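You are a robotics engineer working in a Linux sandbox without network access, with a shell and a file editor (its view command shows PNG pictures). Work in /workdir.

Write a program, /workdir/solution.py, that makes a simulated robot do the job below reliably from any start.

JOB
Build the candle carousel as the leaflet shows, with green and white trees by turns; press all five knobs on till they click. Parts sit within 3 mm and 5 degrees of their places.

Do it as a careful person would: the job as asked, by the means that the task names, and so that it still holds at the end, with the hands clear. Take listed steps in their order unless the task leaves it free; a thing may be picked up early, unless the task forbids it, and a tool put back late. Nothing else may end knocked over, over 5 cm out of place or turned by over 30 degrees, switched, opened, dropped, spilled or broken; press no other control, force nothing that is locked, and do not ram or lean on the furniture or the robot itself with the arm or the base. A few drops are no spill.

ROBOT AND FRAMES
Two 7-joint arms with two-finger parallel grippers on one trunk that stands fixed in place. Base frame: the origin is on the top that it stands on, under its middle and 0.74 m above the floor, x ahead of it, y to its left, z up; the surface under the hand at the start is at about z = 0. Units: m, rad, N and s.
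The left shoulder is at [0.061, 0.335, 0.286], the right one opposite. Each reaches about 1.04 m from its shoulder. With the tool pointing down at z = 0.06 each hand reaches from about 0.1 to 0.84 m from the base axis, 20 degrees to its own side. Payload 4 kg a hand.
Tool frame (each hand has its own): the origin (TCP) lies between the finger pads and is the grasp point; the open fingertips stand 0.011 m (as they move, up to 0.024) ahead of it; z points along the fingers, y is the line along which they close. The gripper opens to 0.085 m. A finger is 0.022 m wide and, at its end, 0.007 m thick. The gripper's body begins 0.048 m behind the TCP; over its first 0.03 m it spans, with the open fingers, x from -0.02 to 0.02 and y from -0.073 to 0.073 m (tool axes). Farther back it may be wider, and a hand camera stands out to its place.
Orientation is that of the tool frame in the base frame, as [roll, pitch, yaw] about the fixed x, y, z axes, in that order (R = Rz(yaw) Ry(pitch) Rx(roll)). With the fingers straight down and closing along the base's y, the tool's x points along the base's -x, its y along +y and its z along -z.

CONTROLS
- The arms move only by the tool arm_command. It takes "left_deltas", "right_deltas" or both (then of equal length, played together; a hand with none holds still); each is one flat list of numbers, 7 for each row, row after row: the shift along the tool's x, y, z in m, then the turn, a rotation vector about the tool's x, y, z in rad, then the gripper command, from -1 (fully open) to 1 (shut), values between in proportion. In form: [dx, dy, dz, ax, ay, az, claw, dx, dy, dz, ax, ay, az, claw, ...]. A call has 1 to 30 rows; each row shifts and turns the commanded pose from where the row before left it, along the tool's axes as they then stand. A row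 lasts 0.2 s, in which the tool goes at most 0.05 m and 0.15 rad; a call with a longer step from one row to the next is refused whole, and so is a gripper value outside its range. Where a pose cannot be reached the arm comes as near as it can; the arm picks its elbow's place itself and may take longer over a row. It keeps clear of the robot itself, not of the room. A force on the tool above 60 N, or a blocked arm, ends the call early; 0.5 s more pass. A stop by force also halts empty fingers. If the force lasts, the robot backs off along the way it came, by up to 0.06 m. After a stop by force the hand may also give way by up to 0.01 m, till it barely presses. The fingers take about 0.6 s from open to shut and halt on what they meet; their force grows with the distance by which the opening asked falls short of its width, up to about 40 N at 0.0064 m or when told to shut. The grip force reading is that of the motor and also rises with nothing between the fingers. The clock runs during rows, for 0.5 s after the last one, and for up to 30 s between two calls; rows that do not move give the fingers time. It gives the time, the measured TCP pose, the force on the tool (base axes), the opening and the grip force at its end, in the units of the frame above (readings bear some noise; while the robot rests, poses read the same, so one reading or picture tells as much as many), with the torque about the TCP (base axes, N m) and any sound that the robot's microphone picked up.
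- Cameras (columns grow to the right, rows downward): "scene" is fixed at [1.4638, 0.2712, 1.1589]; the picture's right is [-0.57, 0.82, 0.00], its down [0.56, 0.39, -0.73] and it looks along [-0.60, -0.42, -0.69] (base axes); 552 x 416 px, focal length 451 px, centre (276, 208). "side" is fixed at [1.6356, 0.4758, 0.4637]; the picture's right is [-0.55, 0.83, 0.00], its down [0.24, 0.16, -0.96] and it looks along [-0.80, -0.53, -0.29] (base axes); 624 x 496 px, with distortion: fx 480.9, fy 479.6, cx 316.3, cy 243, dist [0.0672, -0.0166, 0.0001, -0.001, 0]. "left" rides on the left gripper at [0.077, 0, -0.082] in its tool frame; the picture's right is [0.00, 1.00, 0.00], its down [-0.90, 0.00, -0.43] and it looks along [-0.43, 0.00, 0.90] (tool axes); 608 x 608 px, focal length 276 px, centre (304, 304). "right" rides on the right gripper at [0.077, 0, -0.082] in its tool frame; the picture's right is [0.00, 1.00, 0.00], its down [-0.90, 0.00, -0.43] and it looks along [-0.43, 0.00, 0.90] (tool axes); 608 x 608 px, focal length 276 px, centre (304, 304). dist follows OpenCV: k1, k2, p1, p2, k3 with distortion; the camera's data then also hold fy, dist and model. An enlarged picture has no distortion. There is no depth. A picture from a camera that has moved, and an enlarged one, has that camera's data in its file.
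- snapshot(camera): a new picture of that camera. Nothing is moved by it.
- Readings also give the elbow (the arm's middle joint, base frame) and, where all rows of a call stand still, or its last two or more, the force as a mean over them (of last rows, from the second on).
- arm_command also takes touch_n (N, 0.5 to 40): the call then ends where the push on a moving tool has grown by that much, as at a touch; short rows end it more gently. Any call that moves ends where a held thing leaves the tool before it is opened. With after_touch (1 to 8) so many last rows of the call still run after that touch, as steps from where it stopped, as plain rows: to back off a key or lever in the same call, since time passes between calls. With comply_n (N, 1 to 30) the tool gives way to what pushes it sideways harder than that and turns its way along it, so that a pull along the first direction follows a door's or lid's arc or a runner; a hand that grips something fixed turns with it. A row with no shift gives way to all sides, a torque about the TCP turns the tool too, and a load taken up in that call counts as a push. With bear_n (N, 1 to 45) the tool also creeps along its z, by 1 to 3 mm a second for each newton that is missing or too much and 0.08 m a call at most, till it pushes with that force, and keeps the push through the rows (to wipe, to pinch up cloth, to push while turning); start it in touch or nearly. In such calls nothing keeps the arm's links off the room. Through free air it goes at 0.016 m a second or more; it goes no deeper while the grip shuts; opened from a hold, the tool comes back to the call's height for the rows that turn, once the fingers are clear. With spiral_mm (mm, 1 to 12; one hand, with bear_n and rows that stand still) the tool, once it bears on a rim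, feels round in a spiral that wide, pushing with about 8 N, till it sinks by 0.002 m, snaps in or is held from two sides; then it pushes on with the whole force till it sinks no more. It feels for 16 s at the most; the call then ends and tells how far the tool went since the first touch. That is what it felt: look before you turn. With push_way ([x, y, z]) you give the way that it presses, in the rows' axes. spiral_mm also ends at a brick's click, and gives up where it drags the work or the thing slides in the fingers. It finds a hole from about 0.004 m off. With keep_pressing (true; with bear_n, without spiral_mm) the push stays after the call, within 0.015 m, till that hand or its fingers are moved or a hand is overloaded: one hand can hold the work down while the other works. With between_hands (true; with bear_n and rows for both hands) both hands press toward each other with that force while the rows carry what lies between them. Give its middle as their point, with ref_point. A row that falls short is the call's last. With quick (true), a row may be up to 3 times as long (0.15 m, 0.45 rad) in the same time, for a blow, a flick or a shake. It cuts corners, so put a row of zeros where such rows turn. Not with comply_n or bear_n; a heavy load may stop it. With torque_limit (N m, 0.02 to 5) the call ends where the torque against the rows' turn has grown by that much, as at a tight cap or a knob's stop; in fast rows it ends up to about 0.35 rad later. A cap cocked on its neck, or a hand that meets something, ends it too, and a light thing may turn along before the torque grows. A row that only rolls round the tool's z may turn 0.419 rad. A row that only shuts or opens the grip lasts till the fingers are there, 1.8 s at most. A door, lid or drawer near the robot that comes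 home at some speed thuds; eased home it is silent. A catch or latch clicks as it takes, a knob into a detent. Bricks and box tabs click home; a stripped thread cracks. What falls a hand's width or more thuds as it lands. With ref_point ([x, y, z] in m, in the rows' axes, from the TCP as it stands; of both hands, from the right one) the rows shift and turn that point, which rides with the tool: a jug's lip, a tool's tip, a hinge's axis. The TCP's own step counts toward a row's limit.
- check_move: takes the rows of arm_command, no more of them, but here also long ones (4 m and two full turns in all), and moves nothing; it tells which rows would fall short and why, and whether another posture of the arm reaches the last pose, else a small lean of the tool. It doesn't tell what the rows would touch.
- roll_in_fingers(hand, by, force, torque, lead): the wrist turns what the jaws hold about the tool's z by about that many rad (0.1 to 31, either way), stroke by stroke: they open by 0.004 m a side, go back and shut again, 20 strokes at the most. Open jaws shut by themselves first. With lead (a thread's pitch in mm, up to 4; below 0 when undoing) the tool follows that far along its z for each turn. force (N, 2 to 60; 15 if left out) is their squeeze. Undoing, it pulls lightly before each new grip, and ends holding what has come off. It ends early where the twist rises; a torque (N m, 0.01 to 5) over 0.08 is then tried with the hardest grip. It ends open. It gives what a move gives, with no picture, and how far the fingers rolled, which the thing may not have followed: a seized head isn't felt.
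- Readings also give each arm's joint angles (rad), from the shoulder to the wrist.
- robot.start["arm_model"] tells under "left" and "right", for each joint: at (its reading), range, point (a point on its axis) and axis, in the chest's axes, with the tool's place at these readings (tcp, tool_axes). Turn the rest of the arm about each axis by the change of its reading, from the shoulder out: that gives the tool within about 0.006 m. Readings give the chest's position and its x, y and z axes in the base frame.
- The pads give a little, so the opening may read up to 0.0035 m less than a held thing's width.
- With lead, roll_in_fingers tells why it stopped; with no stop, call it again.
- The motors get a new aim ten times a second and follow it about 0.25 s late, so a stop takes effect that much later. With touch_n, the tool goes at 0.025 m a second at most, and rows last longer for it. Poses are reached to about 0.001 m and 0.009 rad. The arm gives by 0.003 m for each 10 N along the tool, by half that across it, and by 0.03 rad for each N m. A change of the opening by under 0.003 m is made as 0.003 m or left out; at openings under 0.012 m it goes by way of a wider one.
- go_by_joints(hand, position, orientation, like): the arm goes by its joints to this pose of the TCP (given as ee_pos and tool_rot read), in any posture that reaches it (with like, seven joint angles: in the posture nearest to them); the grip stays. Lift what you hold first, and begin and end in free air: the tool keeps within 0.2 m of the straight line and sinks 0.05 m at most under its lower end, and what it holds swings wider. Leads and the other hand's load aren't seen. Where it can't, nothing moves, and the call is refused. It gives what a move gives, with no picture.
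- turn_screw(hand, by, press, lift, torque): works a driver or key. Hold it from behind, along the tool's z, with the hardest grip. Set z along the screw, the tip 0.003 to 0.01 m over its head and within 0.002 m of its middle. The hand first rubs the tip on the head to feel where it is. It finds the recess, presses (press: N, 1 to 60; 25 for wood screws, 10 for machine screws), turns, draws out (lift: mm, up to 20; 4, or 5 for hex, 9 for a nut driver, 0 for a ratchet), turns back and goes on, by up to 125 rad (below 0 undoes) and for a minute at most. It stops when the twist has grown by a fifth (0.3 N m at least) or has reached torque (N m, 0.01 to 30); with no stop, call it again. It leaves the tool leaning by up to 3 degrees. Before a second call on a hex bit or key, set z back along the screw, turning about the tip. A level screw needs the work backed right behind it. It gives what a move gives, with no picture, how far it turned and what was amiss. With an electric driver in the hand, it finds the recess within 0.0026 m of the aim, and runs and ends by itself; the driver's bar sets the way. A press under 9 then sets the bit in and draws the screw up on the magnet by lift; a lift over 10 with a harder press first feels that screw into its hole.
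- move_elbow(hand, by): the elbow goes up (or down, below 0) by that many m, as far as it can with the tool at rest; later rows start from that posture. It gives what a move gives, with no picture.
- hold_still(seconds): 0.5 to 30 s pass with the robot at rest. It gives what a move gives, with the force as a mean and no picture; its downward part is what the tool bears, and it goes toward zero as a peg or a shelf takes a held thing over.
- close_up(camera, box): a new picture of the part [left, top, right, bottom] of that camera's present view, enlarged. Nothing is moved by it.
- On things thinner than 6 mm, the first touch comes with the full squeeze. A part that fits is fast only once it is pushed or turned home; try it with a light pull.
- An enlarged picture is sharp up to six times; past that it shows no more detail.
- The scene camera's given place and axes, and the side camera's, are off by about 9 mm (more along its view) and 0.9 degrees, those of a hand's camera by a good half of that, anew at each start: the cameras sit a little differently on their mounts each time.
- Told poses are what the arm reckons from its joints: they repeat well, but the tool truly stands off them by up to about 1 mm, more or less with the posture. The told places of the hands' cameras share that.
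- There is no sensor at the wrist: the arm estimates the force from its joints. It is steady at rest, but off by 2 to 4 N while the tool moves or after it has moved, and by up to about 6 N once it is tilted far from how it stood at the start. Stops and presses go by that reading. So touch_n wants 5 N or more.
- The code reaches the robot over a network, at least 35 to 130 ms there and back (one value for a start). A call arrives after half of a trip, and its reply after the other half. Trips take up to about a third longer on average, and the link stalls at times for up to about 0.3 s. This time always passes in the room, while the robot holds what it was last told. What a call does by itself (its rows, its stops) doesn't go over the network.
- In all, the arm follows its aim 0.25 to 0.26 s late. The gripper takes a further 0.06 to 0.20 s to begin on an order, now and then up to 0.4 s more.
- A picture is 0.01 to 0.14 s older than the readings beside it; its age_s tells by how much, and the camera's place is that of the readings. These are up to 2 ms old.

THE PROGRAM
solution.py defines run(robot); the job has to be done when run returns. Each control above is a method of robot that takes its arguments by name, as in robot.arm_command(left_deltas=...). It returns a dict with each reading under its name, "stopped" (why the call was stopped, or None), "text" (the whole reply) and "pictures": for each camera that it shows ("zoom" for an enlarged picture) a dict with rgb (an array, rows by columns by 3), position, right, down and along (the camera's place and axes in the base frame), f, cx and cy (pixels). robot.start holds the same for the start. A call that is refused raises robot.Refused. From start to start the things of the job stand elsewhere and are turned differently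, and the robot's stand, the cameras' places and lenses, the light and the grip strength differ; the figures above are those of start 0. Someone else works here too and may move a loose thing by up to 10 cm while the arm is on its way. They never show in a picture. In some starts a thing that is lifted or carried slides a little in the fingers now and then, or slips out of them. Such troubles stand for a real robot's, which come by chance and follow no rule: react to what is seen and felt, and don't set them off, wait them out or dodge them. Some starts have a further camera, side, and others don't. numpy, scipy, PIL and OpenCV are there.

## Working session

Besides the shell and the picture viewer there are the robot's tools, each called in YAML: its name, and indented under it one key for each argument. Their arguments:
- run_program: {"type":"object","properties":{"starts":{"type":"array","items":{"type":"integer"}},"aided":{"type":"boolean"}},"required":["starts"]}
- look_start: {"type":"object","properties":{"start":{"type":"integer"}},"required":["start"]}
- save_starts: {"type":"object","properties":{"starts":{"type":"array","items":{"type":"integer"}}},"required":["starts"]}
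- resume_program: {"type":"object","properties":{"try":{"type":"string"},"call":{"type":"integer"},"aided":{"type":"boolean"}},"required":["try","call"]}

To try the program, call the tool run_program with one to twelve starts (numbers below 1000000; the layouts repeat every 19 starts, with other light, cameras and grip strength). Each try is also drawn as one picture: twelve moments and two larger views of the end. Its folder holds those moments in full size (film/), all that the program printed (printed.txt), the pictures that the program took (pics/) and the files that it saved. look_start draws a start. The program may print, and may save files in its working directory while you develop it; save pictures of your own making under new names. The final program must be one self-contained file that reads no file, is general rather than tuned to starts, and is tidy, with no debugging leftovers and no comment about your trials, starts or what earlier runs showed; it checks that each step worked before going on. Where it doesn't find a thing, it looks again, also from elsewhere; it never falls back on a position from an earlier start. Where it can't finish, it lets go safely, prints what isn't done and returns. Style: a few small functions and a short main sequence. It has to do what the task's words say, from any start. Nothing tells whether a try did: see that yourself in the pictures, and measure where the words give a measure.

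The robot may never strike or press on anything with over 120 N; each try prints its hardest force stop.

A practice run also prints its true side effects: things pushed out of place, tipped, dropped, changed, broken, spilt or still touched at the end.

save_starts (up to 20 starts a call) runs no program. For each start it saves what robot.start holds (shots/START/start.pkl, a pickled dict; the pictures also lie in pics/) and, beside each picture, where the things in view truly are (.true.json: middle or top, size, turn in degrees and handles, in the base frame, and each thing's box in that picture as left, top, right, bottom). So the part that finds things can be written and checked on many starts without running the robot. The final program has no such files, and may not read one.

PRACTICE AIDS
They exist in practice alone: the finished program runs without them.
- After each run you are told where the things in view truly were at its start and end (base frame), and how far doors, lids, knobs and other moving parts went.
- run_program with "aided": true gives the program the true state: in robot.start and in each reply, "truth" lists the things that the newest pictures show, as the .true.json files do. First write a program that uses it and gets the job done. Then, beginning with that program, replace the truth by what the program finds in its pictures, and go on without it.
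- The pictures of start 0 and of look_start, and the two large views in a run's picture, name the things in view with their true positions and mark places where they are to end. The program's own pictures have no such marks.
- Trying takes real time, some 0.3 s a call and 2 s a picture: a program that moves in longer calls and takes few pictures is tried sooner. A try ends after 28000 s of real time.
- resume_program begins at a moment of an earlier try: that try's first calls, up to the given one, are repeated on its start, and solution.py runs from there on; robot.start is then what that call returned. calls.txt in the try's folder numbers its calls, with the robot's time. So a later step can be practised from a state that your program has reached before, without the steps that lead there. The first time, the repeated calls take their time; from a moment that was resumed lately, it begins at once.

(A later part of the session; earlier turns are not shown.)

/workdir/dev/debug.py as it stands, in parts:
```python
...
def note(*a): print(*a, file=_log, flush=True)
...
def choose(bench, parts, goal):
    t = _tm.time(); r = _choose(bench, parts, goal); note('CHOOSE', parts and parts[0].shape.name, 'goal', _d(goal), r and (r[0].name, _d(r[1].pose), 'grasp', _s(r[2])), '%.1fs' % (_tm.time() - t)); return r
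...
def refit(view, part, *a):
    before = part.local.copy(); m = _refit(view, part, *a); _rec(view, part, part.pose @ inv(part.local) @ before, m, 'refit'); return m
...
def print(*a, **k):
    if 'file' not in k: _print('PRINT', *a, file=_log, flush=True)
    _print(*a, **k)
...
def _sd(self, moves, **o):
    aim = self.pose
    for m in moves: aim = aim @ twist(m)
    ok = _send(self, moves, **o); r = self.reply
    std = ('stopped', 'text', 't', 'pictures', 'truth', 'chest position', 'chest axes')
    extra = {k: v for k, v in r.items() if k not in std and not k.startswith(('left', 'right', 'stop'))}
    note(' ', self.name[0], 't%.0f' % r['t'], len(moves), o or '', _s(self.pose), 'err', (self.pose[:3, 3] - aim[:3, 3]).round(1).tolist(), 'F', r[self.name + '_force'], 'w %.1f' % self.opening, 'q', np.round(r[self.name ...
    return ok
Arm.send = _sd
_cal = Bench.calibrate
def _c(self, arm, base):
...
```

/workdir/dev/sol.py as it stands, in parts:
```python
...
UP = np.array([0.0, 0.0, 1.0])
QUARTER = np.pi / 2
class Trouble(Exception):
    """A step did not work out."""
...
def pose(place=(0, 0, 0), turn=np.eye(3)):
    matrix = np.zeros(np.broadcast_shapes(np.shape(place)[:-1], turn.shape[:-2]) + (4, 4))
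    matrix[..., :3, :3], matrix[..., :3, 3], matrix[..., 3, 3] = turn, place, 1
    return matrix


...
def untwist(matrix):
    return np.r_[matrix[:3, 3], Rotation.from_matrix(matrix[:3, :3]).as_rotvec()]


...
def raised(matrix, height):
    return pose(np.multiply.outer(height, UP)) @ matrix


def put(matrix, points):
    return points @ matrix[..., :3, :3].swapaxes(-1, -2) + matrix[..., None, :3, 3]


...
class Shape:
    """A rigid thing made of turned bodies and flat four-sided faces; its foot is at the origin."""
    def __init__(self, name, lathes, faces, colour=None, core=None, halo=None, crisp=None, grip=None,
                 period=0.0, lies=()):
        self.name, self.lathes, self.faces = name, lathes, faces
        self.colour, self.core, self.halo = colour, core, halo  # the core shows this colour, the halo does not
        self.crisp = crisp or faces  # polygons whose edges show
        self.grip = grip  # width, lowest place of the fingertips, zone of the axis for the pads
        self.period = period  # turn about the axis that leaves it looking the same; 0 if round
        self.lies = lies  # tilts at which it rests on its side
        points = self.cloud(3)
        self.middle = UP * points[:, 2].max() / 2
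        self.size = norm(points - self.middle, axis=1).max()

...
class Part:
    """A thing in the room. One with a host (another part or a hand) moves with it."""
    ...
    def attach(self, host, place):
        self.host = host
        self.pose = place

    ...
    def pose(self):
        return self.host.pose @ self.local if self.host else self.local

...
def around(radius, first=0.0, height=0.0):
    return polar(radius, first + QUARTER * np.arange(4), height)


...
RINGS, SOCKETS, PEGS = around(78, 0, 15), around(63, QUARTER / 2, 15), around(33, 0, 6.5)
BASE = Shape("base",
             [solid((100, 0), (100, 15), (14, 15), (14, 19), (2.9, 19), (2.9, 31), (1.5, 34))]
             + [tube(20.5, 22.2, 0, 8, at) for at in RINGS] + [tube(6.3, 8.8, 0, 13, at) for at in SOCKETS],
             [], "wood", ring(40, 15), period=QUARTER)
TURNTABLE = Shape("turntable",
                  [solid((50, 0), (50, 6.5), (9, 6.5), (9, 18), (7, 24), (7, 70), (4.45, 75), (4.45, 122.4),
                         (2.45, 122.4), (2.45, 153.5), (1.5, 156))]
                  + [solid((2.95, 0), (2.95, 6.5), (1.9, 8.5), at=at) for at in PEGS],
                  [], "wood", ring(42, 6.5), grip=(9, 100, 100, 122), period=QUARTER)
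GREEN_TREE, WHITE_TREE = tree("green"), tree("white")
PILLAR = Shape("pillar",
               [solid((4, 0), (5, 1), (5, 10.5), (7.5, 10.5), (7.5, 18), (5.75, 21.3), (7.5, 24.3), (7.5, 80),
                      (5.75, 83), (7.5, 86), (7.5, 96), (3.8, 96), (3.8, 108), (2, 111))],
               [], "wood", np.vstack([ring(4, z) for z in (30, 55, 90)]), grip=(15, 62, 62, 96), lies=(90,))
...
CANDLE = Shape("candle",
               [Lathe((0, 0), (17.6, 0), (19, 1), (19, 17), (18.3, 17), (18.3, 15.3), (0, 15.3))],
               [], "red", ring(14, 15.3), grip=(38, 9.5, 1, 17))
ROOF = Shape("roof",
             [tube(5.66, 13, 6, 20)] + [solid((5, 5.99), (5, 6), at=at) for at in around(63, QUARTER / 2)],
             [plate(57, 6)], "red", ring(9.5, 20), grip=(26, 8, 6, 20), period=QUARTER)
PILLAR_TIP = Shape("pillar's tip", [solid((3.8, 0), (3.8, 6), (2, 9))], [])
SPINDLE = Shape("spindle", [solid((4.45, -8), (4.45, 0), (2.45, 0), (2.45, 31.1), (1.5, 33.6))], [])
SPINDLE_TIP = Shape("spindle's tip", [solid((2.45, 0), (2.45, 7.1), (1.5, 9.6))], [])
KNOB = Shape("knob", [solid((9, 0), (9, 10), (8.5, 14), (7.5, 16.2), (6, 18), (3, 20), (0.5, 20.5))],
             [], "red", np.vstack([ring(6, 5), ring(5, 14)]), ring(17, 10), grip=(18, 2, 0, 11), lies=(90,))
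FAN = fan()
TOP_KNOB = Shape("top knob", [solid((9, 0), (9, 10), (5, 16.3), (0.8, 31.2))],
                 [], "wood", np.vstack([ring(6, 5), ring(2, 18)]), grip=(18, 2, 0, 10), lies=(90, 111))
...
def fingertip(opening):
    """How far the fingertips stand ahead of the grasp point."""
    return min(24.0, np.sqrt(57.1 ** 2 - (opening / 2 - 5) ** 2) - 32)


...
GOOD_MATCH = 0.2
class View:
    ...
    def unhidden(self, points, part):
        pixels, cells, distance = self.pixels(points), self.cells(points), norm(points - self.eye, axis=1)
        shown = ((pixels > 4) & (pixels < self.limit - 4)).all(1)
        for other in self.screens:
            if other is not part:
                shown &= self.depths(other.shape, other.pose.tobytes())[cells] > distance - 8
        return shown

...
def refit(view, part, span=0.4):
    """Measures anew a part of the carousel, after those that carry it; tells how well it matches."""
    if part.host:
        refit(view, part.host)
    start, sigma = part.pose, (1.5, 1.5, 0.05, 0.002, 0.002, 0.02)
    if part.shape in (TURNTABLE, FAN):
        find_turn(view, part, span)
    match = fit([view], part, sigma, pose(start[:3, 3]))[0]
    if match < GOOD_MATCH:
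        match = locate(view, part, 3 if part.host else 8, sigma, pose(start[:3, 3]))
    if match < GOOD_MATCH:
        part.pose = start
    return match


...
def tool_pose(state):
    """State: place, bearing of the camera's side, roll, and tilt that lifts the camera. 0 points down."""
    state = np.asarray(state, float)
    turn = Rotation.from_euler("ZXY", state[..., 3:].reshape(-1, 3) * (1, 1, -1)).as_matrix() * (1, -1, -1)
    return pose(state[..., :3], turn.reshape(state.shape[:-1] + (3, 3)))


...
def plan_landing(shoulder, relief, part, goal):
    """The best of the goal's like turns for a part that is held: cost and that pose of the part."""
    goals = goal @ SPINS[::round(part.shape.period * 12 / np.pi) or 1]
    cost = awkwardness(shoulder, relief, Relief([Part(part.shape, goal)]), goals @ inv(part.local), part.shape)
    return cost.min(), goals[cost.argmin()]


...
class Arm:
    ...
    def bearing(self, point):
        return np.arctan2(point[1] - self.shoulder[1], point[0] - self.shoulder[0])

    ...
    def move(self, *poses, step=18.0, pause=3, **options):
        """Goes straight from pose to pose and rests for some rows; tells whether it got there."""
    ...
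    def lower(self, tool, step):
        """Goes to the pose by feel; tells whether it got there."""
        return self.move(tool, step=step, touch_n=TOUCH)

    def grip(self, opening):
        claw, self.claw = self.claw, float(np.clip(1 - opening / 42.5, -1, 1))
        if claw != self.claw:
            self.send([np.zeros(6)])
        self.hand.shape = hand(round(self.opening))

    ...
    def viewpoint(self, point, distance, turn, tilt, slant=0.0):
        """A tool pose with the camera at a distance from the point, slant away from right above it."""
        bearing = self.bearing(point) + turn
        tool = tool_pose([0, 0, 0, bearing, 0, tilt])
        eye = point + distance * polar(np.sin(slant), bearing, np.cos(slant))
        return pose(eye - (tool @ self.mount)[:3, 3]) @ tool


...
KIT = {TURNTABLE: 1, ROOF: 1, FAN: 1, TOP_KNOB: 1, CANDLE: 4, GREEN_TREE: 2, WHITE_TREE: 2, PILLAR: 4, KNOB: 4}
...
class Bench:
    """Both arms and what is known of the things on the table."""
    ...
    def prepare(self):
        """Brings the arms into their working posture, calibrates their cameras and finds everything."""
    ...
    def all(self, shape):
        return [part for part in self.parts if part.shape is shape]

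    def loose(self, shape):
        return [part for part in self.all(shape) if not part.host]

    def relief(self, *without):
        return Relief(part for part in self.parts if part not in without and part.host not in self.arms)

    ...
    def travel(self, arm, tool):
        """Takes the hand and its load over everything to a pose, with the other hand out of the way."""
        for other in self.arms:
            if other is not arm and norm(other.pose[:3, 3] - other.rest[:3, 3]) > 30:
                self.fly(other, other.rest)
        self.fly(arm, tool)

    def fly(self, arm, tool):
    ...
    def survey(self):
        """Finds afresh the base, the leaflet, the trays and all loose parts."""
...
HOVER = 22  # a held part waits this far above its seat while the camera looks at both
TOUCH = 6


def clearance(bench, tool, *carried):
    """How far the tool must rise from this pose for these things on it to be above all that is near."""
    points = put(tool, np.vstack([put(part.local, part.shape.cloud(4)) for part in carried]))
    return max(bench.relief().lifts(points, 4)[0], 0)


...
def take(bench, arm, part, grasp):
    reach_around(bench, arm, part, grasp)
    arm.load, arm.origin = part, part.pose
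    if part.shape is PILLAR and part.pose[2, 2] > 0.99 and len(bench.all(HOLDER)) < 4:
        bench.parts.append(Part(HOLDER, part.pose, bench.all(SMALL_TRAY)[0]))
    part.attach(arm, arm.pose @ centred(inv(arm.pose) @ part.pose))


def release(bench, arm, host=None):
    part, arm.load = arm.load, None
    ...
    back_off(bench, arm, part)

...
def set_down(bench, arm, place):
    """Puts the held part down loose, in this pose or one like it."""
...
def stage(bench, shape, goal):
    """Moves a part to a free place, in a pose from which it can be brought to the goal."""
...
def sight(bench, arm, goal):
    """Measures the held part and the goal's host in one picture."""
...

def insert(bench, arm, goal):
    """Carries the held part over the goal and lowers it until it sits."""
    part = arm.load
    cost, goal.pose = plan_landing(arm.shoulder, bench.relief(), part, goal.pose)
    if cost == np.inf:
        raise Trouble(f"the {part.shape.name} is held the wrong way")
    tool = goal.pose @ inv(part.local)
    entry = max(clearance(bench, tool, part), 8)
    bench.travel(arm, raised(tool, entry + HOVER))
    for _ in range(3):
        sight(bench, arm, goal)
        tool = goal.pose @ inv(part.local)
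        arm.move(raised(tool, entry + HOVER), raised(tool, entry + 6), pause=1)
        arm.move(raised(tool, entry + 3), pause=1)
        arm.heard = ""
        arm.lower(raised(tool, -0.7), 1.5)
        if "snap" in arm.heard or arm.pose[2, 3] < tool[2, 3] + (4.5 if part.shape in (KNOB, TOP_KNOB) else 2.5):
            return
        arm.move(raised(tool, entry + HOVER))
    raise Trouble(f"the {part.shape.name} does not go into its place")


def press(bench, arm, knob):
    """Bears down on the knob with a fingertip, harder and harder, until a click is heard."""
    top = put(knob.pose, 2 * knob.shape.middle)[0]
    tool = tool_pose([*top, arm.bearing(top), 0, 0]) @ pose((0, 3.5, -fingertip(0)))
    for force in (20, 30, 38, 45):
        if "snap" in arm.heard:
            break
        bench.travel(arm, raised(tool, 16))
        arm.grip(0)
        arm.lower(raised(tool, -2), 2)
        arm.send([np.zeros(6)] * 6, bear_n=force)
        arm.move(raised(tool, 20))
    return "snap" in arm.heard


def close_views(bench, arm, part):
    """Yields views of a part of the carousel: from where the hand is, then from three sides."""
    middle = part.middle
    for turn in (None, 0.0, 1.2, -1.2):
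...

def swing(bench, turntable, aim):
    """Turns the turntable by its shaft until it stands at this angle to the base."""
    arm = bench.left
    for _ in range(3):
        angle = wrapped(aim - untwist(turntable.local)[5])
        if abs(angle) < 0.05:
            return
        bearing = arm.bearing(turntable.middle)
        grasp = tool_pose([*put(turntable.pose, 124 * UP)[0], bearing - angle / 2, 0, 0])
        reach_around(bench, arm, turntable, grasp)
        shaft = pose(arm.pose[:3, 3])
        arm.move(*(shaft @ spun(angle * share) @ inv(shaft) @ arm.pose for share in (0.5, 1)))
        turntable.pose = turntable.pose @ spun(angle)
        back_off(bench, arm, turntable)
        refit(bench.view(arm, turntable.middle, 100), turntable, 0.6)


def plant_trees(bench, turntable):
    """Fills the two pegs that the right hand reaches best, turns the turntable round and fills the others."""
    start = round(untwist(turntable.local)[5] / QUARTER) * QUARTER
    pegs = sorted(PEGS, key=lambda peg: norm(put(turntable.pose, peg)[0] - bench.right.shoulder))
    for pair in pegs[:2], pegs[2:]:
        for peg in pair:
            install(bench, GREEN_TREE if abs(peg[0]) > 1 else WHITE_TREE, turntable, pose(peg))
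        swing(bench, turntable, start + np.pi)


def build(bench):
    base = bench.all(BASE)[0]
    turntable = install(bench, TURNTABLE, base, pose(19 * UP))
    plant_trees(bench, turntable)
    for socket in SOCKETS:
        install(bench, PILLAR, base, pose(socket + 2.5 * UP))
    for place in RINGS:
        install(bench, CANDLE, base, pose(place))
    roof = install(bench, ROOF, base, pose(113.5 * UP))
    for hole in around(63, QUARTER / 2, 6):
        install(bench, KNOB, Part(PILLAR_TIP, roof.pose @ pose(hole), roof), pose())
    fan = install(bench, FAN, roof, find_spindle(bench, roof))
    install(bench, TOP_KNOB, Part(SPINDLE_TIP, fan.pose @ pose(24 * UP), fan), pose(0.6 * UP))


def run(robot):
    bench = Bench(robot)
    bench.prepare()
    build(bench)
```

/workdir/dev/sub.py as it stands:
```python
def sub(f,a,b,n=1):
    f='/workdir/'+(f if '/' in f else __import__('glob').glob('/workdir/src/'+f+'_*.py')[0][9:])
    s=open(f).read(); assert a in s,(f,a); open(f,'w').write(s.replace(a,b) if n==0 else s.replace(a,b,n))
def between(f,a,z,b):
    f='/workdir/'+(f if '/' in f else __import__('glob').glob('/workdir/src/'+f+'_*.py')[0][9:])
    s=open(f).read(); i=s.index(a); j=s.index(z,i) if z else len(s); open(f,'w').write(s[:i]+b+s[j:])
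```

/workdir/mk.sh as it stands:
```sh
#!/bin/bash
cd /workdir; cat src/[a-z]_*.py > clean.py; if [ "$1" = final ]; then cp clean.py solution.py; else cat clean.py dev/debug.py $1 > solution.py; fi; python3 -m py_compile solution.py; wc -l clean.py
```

View /workdir/pics/m.png

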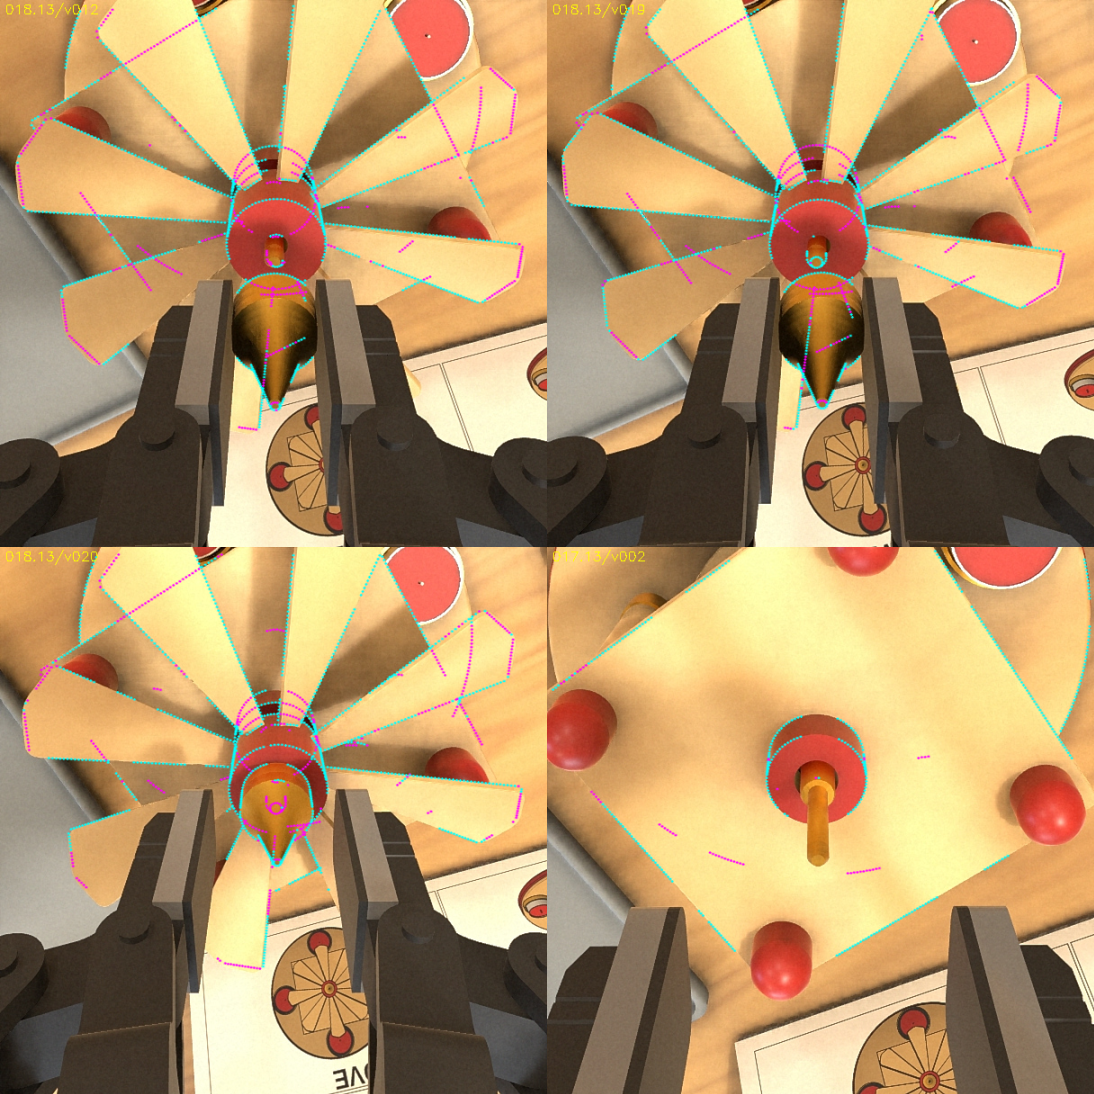

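```bash
cd /workdir && PYTHONPATH=dev python3 - <<'EOF'
from sub import *
sub('a','''                 period=0.0, lies=()):''','''                 period=0.0, lies=(), whole=None):''')
sub('a','''        self.lies = lies  # tilts at which it rests on its side
''','''        self.lies = lies  # tilts at which it rests on its side
        self.whole = whole  # the shape that this one is a piece of
''')
sub('b','''(2, 9))], [])''','''(2, 9))], [], whole=PILLAR)''')
sub('b','''(1.5, 33.6))], [])''','''(1.5, 33.6))], [],
                whole=TURNTABLE)''')
between('b','SPINDLE_TIP','KNOB = Shape("knob"','')
sub('c','''            if other is not part:''','''            if other is not part and other.shape is not part.shape.whole:''')
sub('c','''(1.5, 1.5, 0.05, 0.002, 0.002, 0.02)''','''(1.5, 1.5, 0.01, 0.0005, 0.0005, 0.02)''')
sub('e','''        return self.move(tool, step=step, touch_n=TOUCH)
''','''        return self.move(tool, step=step, touch_n=6)

    def bear(self, tool, force):
        """Pushes down toward the pose until it meets this force. The arm is springy, so it aims lower."""
        self.move(raised(tool, -force - 5), step=3.5, pause=0, touch_n=force)
''')
sub('g','''TOUCH = 6
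''','''TIGHT = {KNOB: 4.5, TOP_KNOB: 4.5, FAN: 25}  # these may stay so far above their seats until they are pressed
PUSHES = 18, 28, 40, 40
''')
between('g','def insert(','def swing(','''def insert(bench, arm, goal):
    """Carries the held part over the goal and lowers it until it sits."""
    part = arm.load
    cost, goal.pose = plan_landing(arm.shoulder, bench.relief(), part, goal.pose)
    if cost == np.inf:
        raise Trouble(f"the {part.shape.name} is held the wrong way")
    tool = goal.pose @ inv(part.local)
    entry = max(clearance(bench, tool, part), 8)
    bench.travel(arm, raised(tool, entry + HOVER))
    for _ in range(3):
        sight(bench, arm, goal)
        tool = goal.pose @ inv(part.local)
        arm.move(raised(tool, entry + HOVER), raised(tool, entry + 6), pause=1)
        arm.move(raised(tool, entry + 3), pause=1)
        arm.heard = ""
        arm.lower(raised(tool, -0.7), 1.5)
        for force in PUSHES:
            if part.shape is FAN and not seated(part, goal, TIGHT[FAN]):
                arm.bear(tool, force)
        if "snap" in arm.heard or seated(part, goal, TIGHT.get(part.shape, 2.5)):
            return
        arm.move(raised(tool, entry + HOVER))
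    raise Trouble(f"the {part.shape.name} does not go into its place")


def seated(part, goal, slack):
    return part.pose[2, 3] < goal.pose[2, 3] + slack


def press(bench, arm, part, goal):
    """Bears down with the fingertips, harder and harder, until a knob clicks or the fan is down."""
    opening, aside = (11, 0) if part.shape is FAN else (0, 3.5)
    top = put(goal.pose, 2 * part.shape.middle)[0]
    tool = tool_pose([*top, arm.bearing(top), 0, 0]) @ pose((0, aside, -fingertip(opening)))
    above = raised(tool, part.pose[2, 3] - goal.pose[2, 3] + 16)
    for force in PUSHES:
        if "snap" in arm.heard:
            return True
        bench.travel(arm, above)
        arm.grip(opening)
        arm.bear(tool, force)
        down = part.shape is FAN and arm.pose[2, 3] < tool[2, 3] + 2
        arm.move(above)
        if down:
            return True
    return "snap" in arm.heard


def close_views(bench, arm, part, turns):
    """Yields views of a part of the carousel from these sides; None is from where the hand is."""
    middle = part.middle
    for turn in turns:
        if turn is not None:
            bench.travel(arm, arm.viewpoint(middle, 230, turn, 0, 0.5))
        yield bench.view(arm, middle, max(part.shape.size + 25, 65))


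def confirm(bench, arm, part, goal):
    """Checks in a picture that the part sits at the goal, and looks from other sides if it seems not to."""
    for view in close_views(bench, arm, goal, (None, 0, 1.2, -1.2)):
        part.pose = goal.pose
        if refit(view, part) > GOOD_MATCH and norm(part.middle - goal.middle) < 3:
            return
    part.attach(None, part.pose)
    raise Trouble(f"the {part.shape.name} does not sit in its place")


def find_spindle(bench, roof):
    """The fan's seat on the roof. It is measured beforehand, because the held fan hides it."""
    spindle = Part(SPINDLE, roof.pose @ pose(27.9 * UP), roof)
    for view in close_views(bench, bench.left, spindle, (0, 1.2, -1.2)):
        if refit(view, spindle) > GOOD_MATCH:
            return spindle.local
    raise Trouble("the spindle is not to be seen")


def install(bench, shape, host, seat):
    """Brings a part of this shape to its seat on the host."""
    goal = Part(shape, host.pose @ seat, host)
    plan = choose(bench, bench.loose(shape), goal.pose)
    if not plan:
        stage(bench, shape, goal.pose)
        raise Trouble(f"the {shape.name} had to be moved first")
    arm, part, _ = plan
    take(bench, *plan)
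    insert(bench, arm, goal)
    release(bench, arm, host)
    fast = shape not in TIGHT or press(bench, arm, part, goal)
    confirm(bench, arm, part, goal)
    if not fast:
        print(f"not done: one {shape.name} is in its place but could not be pressed home")
    return part


def let_go(bench):
    for arm in bench.arms:
        if arm.load:
            set_down(bench, arm, arm.origin)


def persist(bench, step, *details):
    """Does a step. Whenever it goes amiss, lets go, looks at everything anew and does it again."""
    for tries_left in range(5, -1, -1):
        try:
            return step(bench, *details)
        except Trouble as trouble:
            if not tries_left:
                raise
            print(f"{trouble}; looking again")
            let_go(bench)
            bench.survey()


''')
between('g','def plant_trees(',None,'''def plant_trees(bench, turntable):
    """Fills the two pegs that the right hand reaches best, turns the turntable round and fills the others."""
    start = round(untwist(turntable.local)[5] / QUARTER) * QUARTER
    pegs = sorted(PEGS, key=lambda peg: norm(put(turntable.pose, peg)[0] - bench.right.shoulder))
    for pair in pegs[:2], pegs[2:]:
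        for peg in pair:
            persist(bench, install, GREEN_TREE if abs(peg[0]) > 1 else WHITE_TREE, turntable, pose(peg))
        persist(bench, swing, turntable, start + np.pi)


def build(bench):
    """The leaflet's steps, in their order."""
    base = bench.all(BASE)[0]
    turntable = persist(bench, install, TURNTABLE, base, pose(19 * UP))
    plant_trees(bench, turntable)
    for socket in SOCKETS:
        persist(bench, install, PILLAR, base, pose(socket + 2.5 * UP))
    for place in RINGS:
        persist(bench, install, CANDLE, base, pose(place))
    roof = persist(bench, install, ROOF, base, pose(113.5 * UP))
    for hole in around(63, QUARTER / 2, 6):
        persist(bench, install, KNOB, Part(PILLAR_TIP, roof.pose @ pose(hole), roof), pose())
    fan = persist(bench, install, FAN, roof, persist(bench, find_spindle, roof))
    persist(bench, install, TOP_KNOB, fan, pose(24.6 * UP))


def withdraw(bench):
    """Puts down what is held and takes both hands away."""
    let_go(bench)
    for arm in bench.arms:
        bench.fly(arm, arm.rest)


def run(robot):
    bench = Bench(robot)
    for stage_of_work in Bench.prepare, build, withdraw:
        try:
            stage_of_work(bench)
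        except (Trouble, robot.Refused) as trouble:
            print(f"stopped: {trouble}")
''')
sub('g','''    for stage_of_work in Bench.prepare, build, withdraw:
        try:
            stage_of_work(bench)
        except (Trouble, robot.Refused) as trouble:
            print(f"stopped: {trouble}")
''','''    try:
        bench.prepare()
        build(bench)
    except (Trouble, robot.Refused) as trouble:
        missing = {shape.name: count - len(bench.all(shape)) + len(bench.loose(shape)) for shape, count in KIT.items()}
        print(f"stopped, as {trouble}; not done:", ", ".join(f"{n} x {name}" for name, n in missing.items() if n))
    withdraw(bench)
''')
sub('dev/debug.py','''_cal = Bench.calibrate''','''_ls = least_squares
def least_squares(*a, **k):
    r = _ls(*a, **k); note('RESID n %d max %.1f rms %.2f' % (len(r.fun), abs(r.fun).max(), r.fun.std())); return r
_cal = Bench.calibrate''')
sub('dev/debug.py',"(r['stopped'] or '')[:110]","(r['stopped'] or '').replace('the force on the tool changed by as much as was asked', 'touch').replace('the commanded pose', 'cmd')[:150]")
EOF
./mk.sh
```

```text
1173 clean.py
```

run_program:
  starts: [1,2,3,4,5,6,7,8]
  aided: true

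```text
start 1: the program ran to its end; ended at 2177 s after 980 calls; force stops 0; side effects: none; picture: runs/019_start1/film.png
truly, at the start (base frame, m): carousel base middle [0.557, 0.081, 0.017], turned 95.0 degrees; carousel turntable middle [0.495, 0.273, 0.084], turned 0.0 degrees; wooden tree middle [0.557, -0.305, 0.033], turned 0.0 degrees; carousel pillar middle [0.49, -0.305, 0.063], turned 0.0 degrees; carousel candle middle [0.69, -0.305, 0.015], turned 0.0 degrees; wooden tree middle [0.537, -0.195, 0.033], turned 160.0 degrees; carousel pillar middle [0.49, -0.238, 0.063], turned 0.0 degrees; carousel candle middle [0.69, -0.238, 0.015], turned 0.0 degrees; wooden tree middle [0.557, -0.238, 0.033], turned 0.0 degrees; carousel pillar middle [0.49, -0.172, 0.063], turned 0.0 degrees; carousel candle middle [0.69, -0.172, 0.015], turned 0.0 degrees; wooden tree middle [0.557, -0.105, 0.033], turned 0.0 degrees; carousel pillar middle [0.49, -0.105, 0.063], turned 0.0 degrees; carousel candle middle [0.69, -0.105, 0.015], turned 0.0 degrees; carousel roof middle [0.504, 0.427, 0.016], turned 90.0 degrees; carousel fan middle [0.64, 0.31, 0.018], turned 0.0 degrees
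truly, at the end (base frame, m): carousel base middle [0.557, 0.081, 0.017], turned 95.0 degrees; carousel turntable middle [0.556, 0.081, 0.097], turned -175.0 degrees; wooden tree middle [0.523, 0.078, 0.053], turned 140.0 degrees; carousel pillar middle [0.606, 0.04, 0.073], turned 20.0 degrees; carousel candle middle [0.564, 0.004, 0.025], turned -79.0 degrees; wooden tree middle [0.56, 0.047, 0.053], turned 75.0 degrees; carousel pillar middle [0.517, 0.033, 0.073], turned 5.0 degrees; carousel candle middle [0.479, 0.074, 0.025], turned 83.0 degrees; wooden tree middle [0.589, 0.083, 0.053], turned 50.0 degrees; carousel pillar middle [0.509, 0.122, 0.073], turned 5.0 degrees; carousel candle middle [0.551, 0.158, 0.025], turned 103.0 degrees; wooden tree middle [0.553, 0.114, 0.053], turned 37.0 degrees; carousel pillar middle [0.598, 0.129, 0.073], turned -56.0 degrees; carousel candle middle [0.634, 0.087, 0.025], turned 2.0 degrees; carousel roof middle [0.557, 0.08, 0.123], turned 95.0 degrees; carousel fan middle [0.557, 0.08, 0.154], turned 4.0 degrees
the turntable is not where it was; looking again
the knob and its place are not both to be seen; looking again
the knob and its place are not both to be seen; looking again
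the knob and its place are not both to be seen; looking again
the knob and its place are not both to be seen; looking again
the knob and its place are not both to be seen; looking again
no top knob lies so that it can be put in place; looking again
no top knob lies so that it can be put in place; looking again
no top knob lies so that it can be put in place; looking again
no top knob lies so that it can be put in place; looking again
no top knob lies so that it can be put in place; looking again
stopped, as no top knob lies so that it can be put in place; not done: 1 x top knob

start 2: the program ran to its end; ended at 2116 s after 1051 calls; force stops 0; side effects: none; picture: runs/019_start2/film.png
truly, at the start (base frame, m): carousel base middle [0.609, 0.055, 0.017], turned 90.0 degrees; carousel turntable middle [0.545, 0.273, 0.084], turned 0.0 degrees; wooden tree middle [0.607, -0.305, 0.033], turned 0.0 degrees; carousel pillar middle [0.54, -0.305, 0.063], turned 0.0 degrees; carousel candle middle [0.74, -0.305, 0.015], turned 0.0 degrees; wooden tree middle [0.607, -0.172, 0.033], turned 0.0 degrees; carousel pillar middle [0.54, -0.238, 0.063], turned 0.0 degrees; carousel candle middle [0.74, -0.238, 0.015], turned 0.0 degrees; wooden tree middle [0.579, -0.25, 0.033], turned -129.0 degrees; carousel pillar middle [0.54, -0.172, 0.063], turned 0.0 degrees; carousel candle middle [0.74, -0.172, 0.015], turned 0.0 degrees; wooden tree middle [0.607, -0.105, 0.033], turned 0.0 degrees; carousel pillar middle [0.54, -0.105, 0.063], turned 0.0 degrees; carousel candle middle [0.74, -0.105, 0.015], turned 0.0 degrees; carousel roof middle [0.554, 0.427, 0.016], turned 90.0 degrees; carousel fan middle [0.69, 0.31, 0.018], turned 0.0 degrees
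truly, at the end (base frame, m): carousel base middle [0.609, 0.055, 0.017], turned 90.0 degrees; carousel turntable middle [0.609, 0.056, 0.097], turned 90.0 degrees; wooden tree middle [0.609, 0.023, 0.053], turned -120.0 degrees; carousel pillar middle [0.654, 0.1, 0.073], turned -46.0 degrees; carousel candle middle [0.686, 0.055, 0.025], turned -7.0 degrees; wooden tree middle [0.575, 0.056, 0.053], turned 105.0 degrees; carousel pillar middle [0.654, 0.011, 0.073], turned -77.0 degrees; carousel candle middle [0.609, -0.022, 0.025], turned 20.0 degrees; wooden tree middle [0.61, 0.088, 0.053], turned -55.0 degrees; carousel pillar middle [0.564, 0.011, 0.073], turned 90.0 degrees; carousel candle middle [0.531, 0.055, 0.025], turned -85.0 degrees; wooden tree middle [0.641, 0.055, 0.053], turned -89.0 degrees; carousel pillar middle [0.565, 0.1, 0.073], turned 15.0 degrees; carousel candle middle [0.609, 0.134, 0.025], turned -55.0 degrees; carousel roof middle [0.608, 0.055, 0.123], turned -59.0 degrees; carousel fan middle [0.69, 0.309, 0.018], turned -1.0 degrees
the roof does not go into its place; looking again
the roof does not go into its place; looking again
the knob and its place are not both to be seen; looking again
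the knob and its place are not both to be seen; looking again
the fan and its place are not both to be seen; looking again
the fan and its place are not both to be seen; looking again
the fan and its place are not both to be seen; looking again
the fan and its place are not both to be seen; looking again
the fan and its place are not both to be seen; looking again
stopped, as the fan and its place are not both to be seen; not done: 1 x top knob

start 3: the program ran to its end; ended at 1367 s after 640 calls; force stops 0; side effects: none; picture: runs/019_start3/film.png
truly, at the start (base frame, m): carousel base middle [0.563, 0.072, 0.017], turned 82.0 degrees; carousel turntable middle [0.495, 0.273, 0.084], turned 0.0 degrees; wooden tree middle [0.557, -0.305, 0.033], turned 0.0 degrees; carousel pillar middle [0.49, -0.305, 0.063], turned 0.0 degrees; carousel candle middle [0.69, -0.305, 0.015], turned 0.0 degrees; wooden tree middle [0.552, -0.15, 0.033], turned 149.0 degrees; carousel pillar middle [0.49, -0.238, 0.063], turned 0.0 degrees; carousel candle middle [0.69, -0.238, 0.015], turned 0.0 degrees; wooden tree middle [0.545, -0.214, 0.033], turned 33.0 degrees; carousel pillar middle [0.49, -0.172, 0.063], turned 0.0 degrees; carousel candle middle [0.69, -0.172, 0.015], turned 0.0 degrees; wooden tree middle [0.557, -0.105, 0.033], turned 0.0 degrees; carousel pillar middle [0.49, -0.105, 0.063], turned 0.0 degrees; carousel candle middle [0.69, -0.105, 0.015], turned 0.0 degrees; carousel roof middle [0.504, 0.427, 0.016], turned 90.0 degrees; carousel fan middle [0.64, 0.31, 0.018], turned 0.0 degrees
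truly, at the end (base frame, m): carousel base middle [0.563, 0.072, 0.017], turned 82.0 degrees; carousel turntable middle [0.563, 0.073, 0.097], turned 82.0 degrees; wooden tree middle [0.559, 0.041, 0.053], turned -128.0 degrees; carousel pillar middle [0.613, 0.11, 0.073], turned 113.0 degrees; carousel candle middle [0.69, -0.305, 0.015], turned 0.0 degrees; wooden tree middle [0.531, 0.077, 0.053], turned -38.0 degrees; carousel pillar middle [0.602, 0.022, 0.073], turned -68.0 degrees; carousel candle middle [0.691, -0.237, 0.015], turned 81.0 degrees; wooden tree middle [0.567, 0.105, 0.053], turned 131.0 degrees; carousel pillar middle [0.513, 0.034, 0.073], turned 82.0 degrees; carousel candle middle [0.487, 0.083, 0.025], turned 91.0 degrees; wooden tree middle [0.596, 0.069, 0.053], turned -82.0 degrees; carousel pillar middle [0.525, 0.123, 0.073], turned 142.0 degrees; carousel candle middle [0.575, 0.15, 0.025], turned -42.0 degrees; carousel roof middle [0.504, 0.427, 0.016], turned 90.0 degrees; carousel fan middle [0.64, 0.31, 0.018], turned 0.0 degrees
the candle and its place are not both to be seen; looking again
the candle and its place are not both to be seen; looking again
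the candle and its place are not both to be seen; looking again
the candle and its place are not both to be seen; looking again
the candle and its place are not both to be seen; looking again
stopped, as the candle and its place are not both to be seen; not done: 1 x roof, 1 x fan, 1 x top knob, 1 x candle, 4 x knob

start 4: the program did not end by itself; ended at 142 s after 73 calls; force stops 0; side effects: none; picture: runs/019_start4/film.png
truly, at the start (base frame, m): carousel base middle [0.625, 0.004, 0.017], turned 95.0 degrees; carousel turntable middle [0.545, 0.223, 0.084], turned 0.0 degrees; wooden tree middle [0.607, -0.364, 0.033], turned 2.0 degrees; carousel pillar middle [0.54, -0.367, 0.063], turned 2.0 degrees; carousel candle middle [0.74, -0.358, 0.015], turned 2.0 degrees; wooden tree middle [0.568, -0.236, 0.033], turned 2.0 degrees; carousel pillar middle [0.537, -0.3, 0.063], turned 2.0 degrees; carousel candle middle [0.737, -0.292, 0.015], turned 2.0 degrees; wooden tree middle [0.604, -0.298, 0.033], turned 2.0 degrees; carousel pillar middle [0.535, -0.234, 0.063], turned 2.0 degrees; carousel candle middle [0.734, -0.225, 0.015], turned 2.0 degrees; wooden tree middle [0.624, -0.197, 0.033], turned -15.0 degrees; carousel pillar middle [0.532, -0.167, 0.063], turned 2.0 degrees; carousel candle middle [0.732, -0.159, 0.015], turned 2.0 degrees; carousel roof middle [0.554, 0.377, 0.016], turned 90.0 degrees; carousel fan middle [0.69, 0.26, 0.018], turned 0.0 degrees
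truly, at the end (base frame, m): carousel base middle [0.625, 0.004, 0.017], turned 95.0 degrees; carousel turntable middle [0.545, 0.223, 0.084], turned 0.0 degrees; wooden tree middle [0.607, -0.364, 0.033], turned 2.0 degrees; carousel pillar middle [0.54, -0.367, 0.063], turned 2.0 degrees; carousel candle middle [0.74, -0.358, 0.015], turned 2.0 degrees; wooden tree middle [0.568, -0.236, 0.033], turned 2.0 degrees; carousel pillar middle [0.537, -0.3, 0.063], turned 2.0 degrees; carousel candle middle [0.737, -0.292, 0.015], turned 2.0 degrees; wooden tree middle [0.604, -0.298, 0.033], turned 2.0 degrees; carousel pillar middle [0.535, -0.234, 0.063], turned 2.0 degrees; carousel candle middle [0.734, -0.225, 0.015], turned 2.0 degrees; wooden tree middle [0.624, -0.197, 0.033], turned -15.0 degrees; carousel pillar middle [0.532, -0.167, 0.063], turned 2.0 degrees; carousel candle middle [0.732, -0.159, 0.015], turned 2.0 degrees; carousel roof middle [0.554, 0.377, 0.016], turned 90.0 degrees; carousel fan middle [0.69, 0.26, 0.018], turned 0.0 degrees

start 5: the program did not end by itself; ended at 191 s after 90 calls; force stops 0; side effects: none; picture: runs/019_start5/film.png
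truly, at the start (base frame, m): carousel base middle [0.619, -0.019, 0.017], turned -89.0 degrees; carousel turntable middle [0.545, 0.173, 0.084], turned 0.0 degrees; wooden tree middle [0.585, -0.412, 0.033], turned -3.0 degrees; carousel pillar middle [0.518, -0.408, 0.063], turned -3.0 degrees; carousel candle middle [0.718, -0.42, 0.015], turned -3.0 degrees; wooden tree middle [0.579, -0.269, 0.033], turned 166.0 degrees; carousel pillar middle [0.522, -0.341, 0.063], turned -3.0 degrees; carousel candle middle [0.722, -0.354, 0.015], turned -3.0 degrees; wooden tree middle [0.591, -0.319, 0.033], turned -139.0 degrees; carousel pillar middle [0.526, -0.275, 0.063], turned -3.0 degrees; carousel candle middle [0.726, -0.287, 0.015], turned -3.0 degrees; wooden tree middle [0.607, -0.198, 0.033], turned 122.0 degrees; carousel pillar middle [0.53, -0.208, 0.063], turned -3.0 degrees; carousel candle middle [0.73, -0.22, 0.015], turned -3.0 degrees; carousel roof middle [0.554, 0.327, 0.016], turned 90.0 degrees; carousel fan middle [0.69, 0.21, 0.018], turned 0.0 degrees
truly, at the end (base frame, m): carousel base middle [0.619, -0.019, 0.017], turned -89.0 degrees; carousel turntable middle [0.545, 0.173, 0.084], turned 0.0 degrees; wooden tree middle [0.585, -0.412, 0.033], turned -3.0 degrees; carousel pillar middle [0.518, -0.408, 0.063], turned -3.0 degrees; carousel candle middle [0.718, -0.42, 0.015], turned -3.0 degrees; wooden tree middle [0.579, -0.269, 0.033], turned 166.0 degrees; carousel pillar middle [0.522, -0.341, 0.063], turned -3.0 degrees; carousel candle middle [0.722, -0.354, 0.015], turned -3.0 degrees; wooden tree middle [0.591, -0.319, 0.033], turned -139.0 degrees; carousel pillar middle [0.526, -0.275, 0.063], turned -3.0 degrees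; carousel candle middle [0.726, -0.287, 0.015], turned -3.0 degrees; wooden tree middle [0.607, -0.198, 0.033], turned 122.0 degrees; carousel pillar middle [0.53, -0.208, 0.063], turned -3.0 degrees; carousel candle middle [0.73, -0.22, 0.015], turned -3.0 degrees; carousel roof middle [0.554, 0.327, 0.016], turned 90.0 degrees; carousel fan middle [0.69, 0.21, 0.018], turned 0.0 degrees

start 6: the program ran to its end; ended at 1876 s after 891 calls; force stops 0; side effects: none; picture: runs/019_start6/film.png
truly, at the start (base frame, m): carousel base middle [0.623, 0.026, 0.017], turned 90.0 degrees; carousel turntable middle [0.545, 0.224, 0.084], turned -2.0 degrees; wooden tree middle [0.602, -0.356, 0.033], turned -1.0 degrees; carousel pillar middle [0.535, -0.355, 0.063], turned -1.0 degrees; carousel candle middle [0.735, -0.357, 0.015], turned -1.0 degrees; wooden tree middle [0.603, -0.222, 0.033], turned -1.0 degrees; carousel pillar middle [0.536, -0.288, 0.063], turned -1.0 degrees; carousel candle middle [0.736, -0.29, 0.015], turned -1.0 degrees; wooden tree middle [0.591, -0.304, 0.033], turned 131.0 degrees; carousel pillar middle [0.537, -0.221, 0.063], turned -1.0 degrees; carousel candle middle [0.737, -0.224, 0.015], turned -1.0 degrees; wooden tree middle [0.579, -0.173, 0.033], turned -116.0 degrees; carousel pillar middle [0.537, -0.155, 0.063], turned -1.0 degrees; carousel candle middle [0.738, -0.157, 0.015], turned -1.0 degrees; carousel roof middle [0.56, 0.378, 0.016], turned 88.0 degrees; carousel fan middle [0.692, 0.256, 0.018], turned -2.0 degrees
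truly, at the end (base frame, m): carousel base middle [0.623, 0.026, 0.017], turned 90.0 degrees; carousel turntable middle [0.623, 0.026, 0.097], turned 177.0 degrees; wooden tree middle [0.622, -0.008, 0.053], turned -123.0 degrees; carousel pillar middle [0.668, -0.019, 0.073], turned -60.0 degrees; carousel candle middle [0.733, -0.358, 0.015], turned -31.0 degrees; wooden tree middle [0.59, 0.027, 0.053], turned -138.0 degrees; carousel pillar middle [0.579, -0.019, 0.073], turned -1.0 degrees; carousel candle middle [0.545, 0.026, 0.025], turned 58.0 degrees; wooden tree middle [0.624, 0.058, 0.053], turned 174.0 degrees; carousel pillar middle [0.579, 0.07, 0.073], turned 14.0 degrees; carousel candle middle [0.623, 0.105, 0.025], turned 90.0 degrees; wooden tree middle [0.655, 0.024, 0.053], turned -118.0 degrees; carousel pillar middle [0.668, 0.071, 0.073], turned -62.0 degrees; carousel candle middle [0.702, 0.026, 0.025], turned -35.0 degrees; carousel roof middle [0.56, 0.378, 0.016], turned 88.0 degrees; carousel fan middle [0.692, 0.256, 0.018], turned -2.0 degrees
the pillar and its place are not both to be seen; looking again
the candle does not go into its place; looking again
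the candle does not go into its place; looking again
the candle does not go into its place; looking again
the candle and its place are not both to be seen; looking again
the candle and its place are not both to be seen; looking again
the candle and its place are not both to be seen; looking again
the candle and its place are not both to be seen; looking again
the candle and its place are not both to be seen; looking again
stopped, as the candle and its place are not both to be seen; not done: 1 x roof, 1 x fan, 1 x top knob, 4 x knob

start 7: the program ran to its end; ended at 1279 s after 571 calls; force stops 0; side effects: none; picture: runs/019_start7/film.png
truly, at the start (base frame, m): carousel base middle [0.539, 0.067, 0.017], turned 81.0 degrees; carousel turntable middle [0.495, 0.273, 0.084], turned 0.0 degrees; wooden tree middle [0.557, -0.305, 0.033], turned 0.0 degrees; carousel pillar middle [0.49, -0.305, 0.063], turned 0.0 degrees; carousel candle middle [0.69, -0.305, 0.015], turned 0.0 degrees; wooden tree middle [0.53, -0.214, 0.033], turned 98.0 degrees; carousel pillar middle [0.49, -0.238, 0.063], turned 0.0 degrees; carousel candle middle [0.69, -0.238, 0.015], turned 0.0 degrees; wooden tree middle [0.559, -0.258, 0.033], turned -8.0 degrees; carousel pillar middle [0.49, -0.172, 0.063], turned 0.0 degrees; carousel candle middle [0.69, -0.172, 0.015], turned 0.0 degrees; wooden tree middle [0.551, -0.095, 0.033], turned -80.0 degrees; carousel pillar middle [0.49, -0.105, 0.063], turned 0.0 degrees; carousel candle middle [0.69, -0.105, 0.015], turned 0.0 degrees; carousel roof middle [0.504, 0.427, 0.016], turned 90.0 degrees; carousel fan middle [0.64, 0.31, 0.018], turned 0.0 degrees
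truly, at the end (base frame, m): carousel base middle [0.539, 0.067, 0.017], turned 81.0 degrees; carousel turntable middle [0.539, 0.067, 0.097], turned 171.0 degrees; wooden tree middle [0.507, 0.072, 0.053], turned 139.0 degrees; carousel pillar middle [0.577, 0.016, 0.073], turned -8.0 degrees; carousel candle middle [0.69, -0.305, 0.015], turned 0.0 degrees; wooden tree middle [0.544, 0.099, 0.053], turned -136.0 degrees; carousel pillar middle [0.488, 0.029, 0.073], turned -8.0 degrees; carousel candle middle [0.69, -0.238, 0.015], turned 0.0 degrees; wooden tree middle [0.571, 0.062, 0.053], turned -61.0 degrees; carousel pillar middle [0.502, 0.118, 0.073], turned -8.0 degrees; carousel candle middle [0.643, -0.059, 0.017], turned 19.0 degrees; wooden tree middle [0.534, 0.035, 0.053], turned -119.0 degrees; carousel pillar middle [0.59, 0.105, 0.073], turned -68.0 degrees; carousel candle middle [0.616, 0.055, 0.025], turned -126.0 degrees; carousel roof middle [0.504, 0.427, 0.016], turned 90.0 degrees; carousel fan middle [0.64, 0.31, 0.018], turned 0.0 degrees
the candle slipped out of the fingers; looking again
the candle is not where it was; looking again
the candle is not where it was; looking again
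the candle is not where it was; looking again
the candle is not where it was; looking again
stopped, as the candle is not where it was; not done: 1 x roof, 1 x fan, 1 x top knob, 3 x candle, 4 x knob

start 8: the program ran to its end; ended at 1493 s after 749 calls; force stops 0; side effects: none; picture: runs/019_start8/film.png
truly, at the start (base frame, m): carousel base middle [0.593, 0.007, 0.017], turned 87.0 degrees; carousel turntable middle [0.545, 0.223, 0.084], turned 0.0 degrees; wooden tree middle [0.607, -0.355, 0.033], turned 0.0 degrees; carousel pillar middle [0.54, -0.355, 0.063], turned 0.0 degrees; carousel candle middle [0.74, -0.355, 0.015], turned 0.0 degrees; wooden tree middle [0.581, -0.192, 0.033], turned 139.0 degrees; carousel pillar middle [0.54, -0.288, 0.063], turned 0.0 degrees; carousel candle middle [0.74, -0.288, 0.015], turned 0.0 degrees; wooden tree middle [0.582, -0.254, 0.033], turned -50.0 degrees; carousel pillar middle [0.54, -0.222, 0.063], turned 0.0 degrees; carousel candle middle [0.74, -0.222, 0.015], turned 0.0 degrees; wooden tree middle [0.628, -0.153, 0.033], turned 100.0 degrees; carousel pillar middle [0.54, -0.155, 0.063], turned 0.0 degrees; carousel candle middle [0.74, -0.155, 0.015], turned 0.0 degrees; carousel roof middle [0.554, 0.377, 0.016], turned 90.0 degrees; carousel fan middle [0.69, 0.26, 0.018], turned 0.0 degrees
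truly, at the end (base frame, m): carousel base middle [0.593, 0.007, 0.017], turned 87.0 degrees; carousel turntable middle [0.593, 0.007, 0.097], turned 176.0 degrees; wooden tree middle [0.56, 0.01, 0.053], turned 143.0 degrees; carousel pillar middle [0.636, -0.039, 0.073], turned 117.0 degrees; carousel candle middle [0.589, -0.07, 0.025], turned -56.0 degrees; wooden tree middle [0.591, -0.025, 0.053], turned 45.0 degrees; carousel pillar middle [0.547, -0.035, 0.073], turned -3.0 degrees; carousel candle middle [0.515, 0.011, 0.025], turned 52.0 degrees; wooden tree middle [0.626, 0.005, 0.053], turned -68.0 degrees; carousel pillar middle [0.551, 0.054, 0.073], turned -2.0 degrees; carousel candle middle [0.597, 0.086, 0.025], turned -53.0 degrees; wooden tree middle [0.595, 0.04, 0.053], turned -70.0 degrees; carousel pillar middle [0.64, 0.05, 0.073], turned -49.0 degrees; carousel candle middle [0.671, 0.003, 0.025], turned -16.0 degrees; carousel roof middle [0.593, 0.006, 0.123], turned -3.0 degrees; carousel fan middle [0.593, 0.007, 0.154], turned -2.0 degrees
the candle and its place are not both to be seen; looking again
the knob and its place are not both to be seen; looking again
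the knob and its place are not both to be seen; looking again
the knob is not where it was; looking again
```

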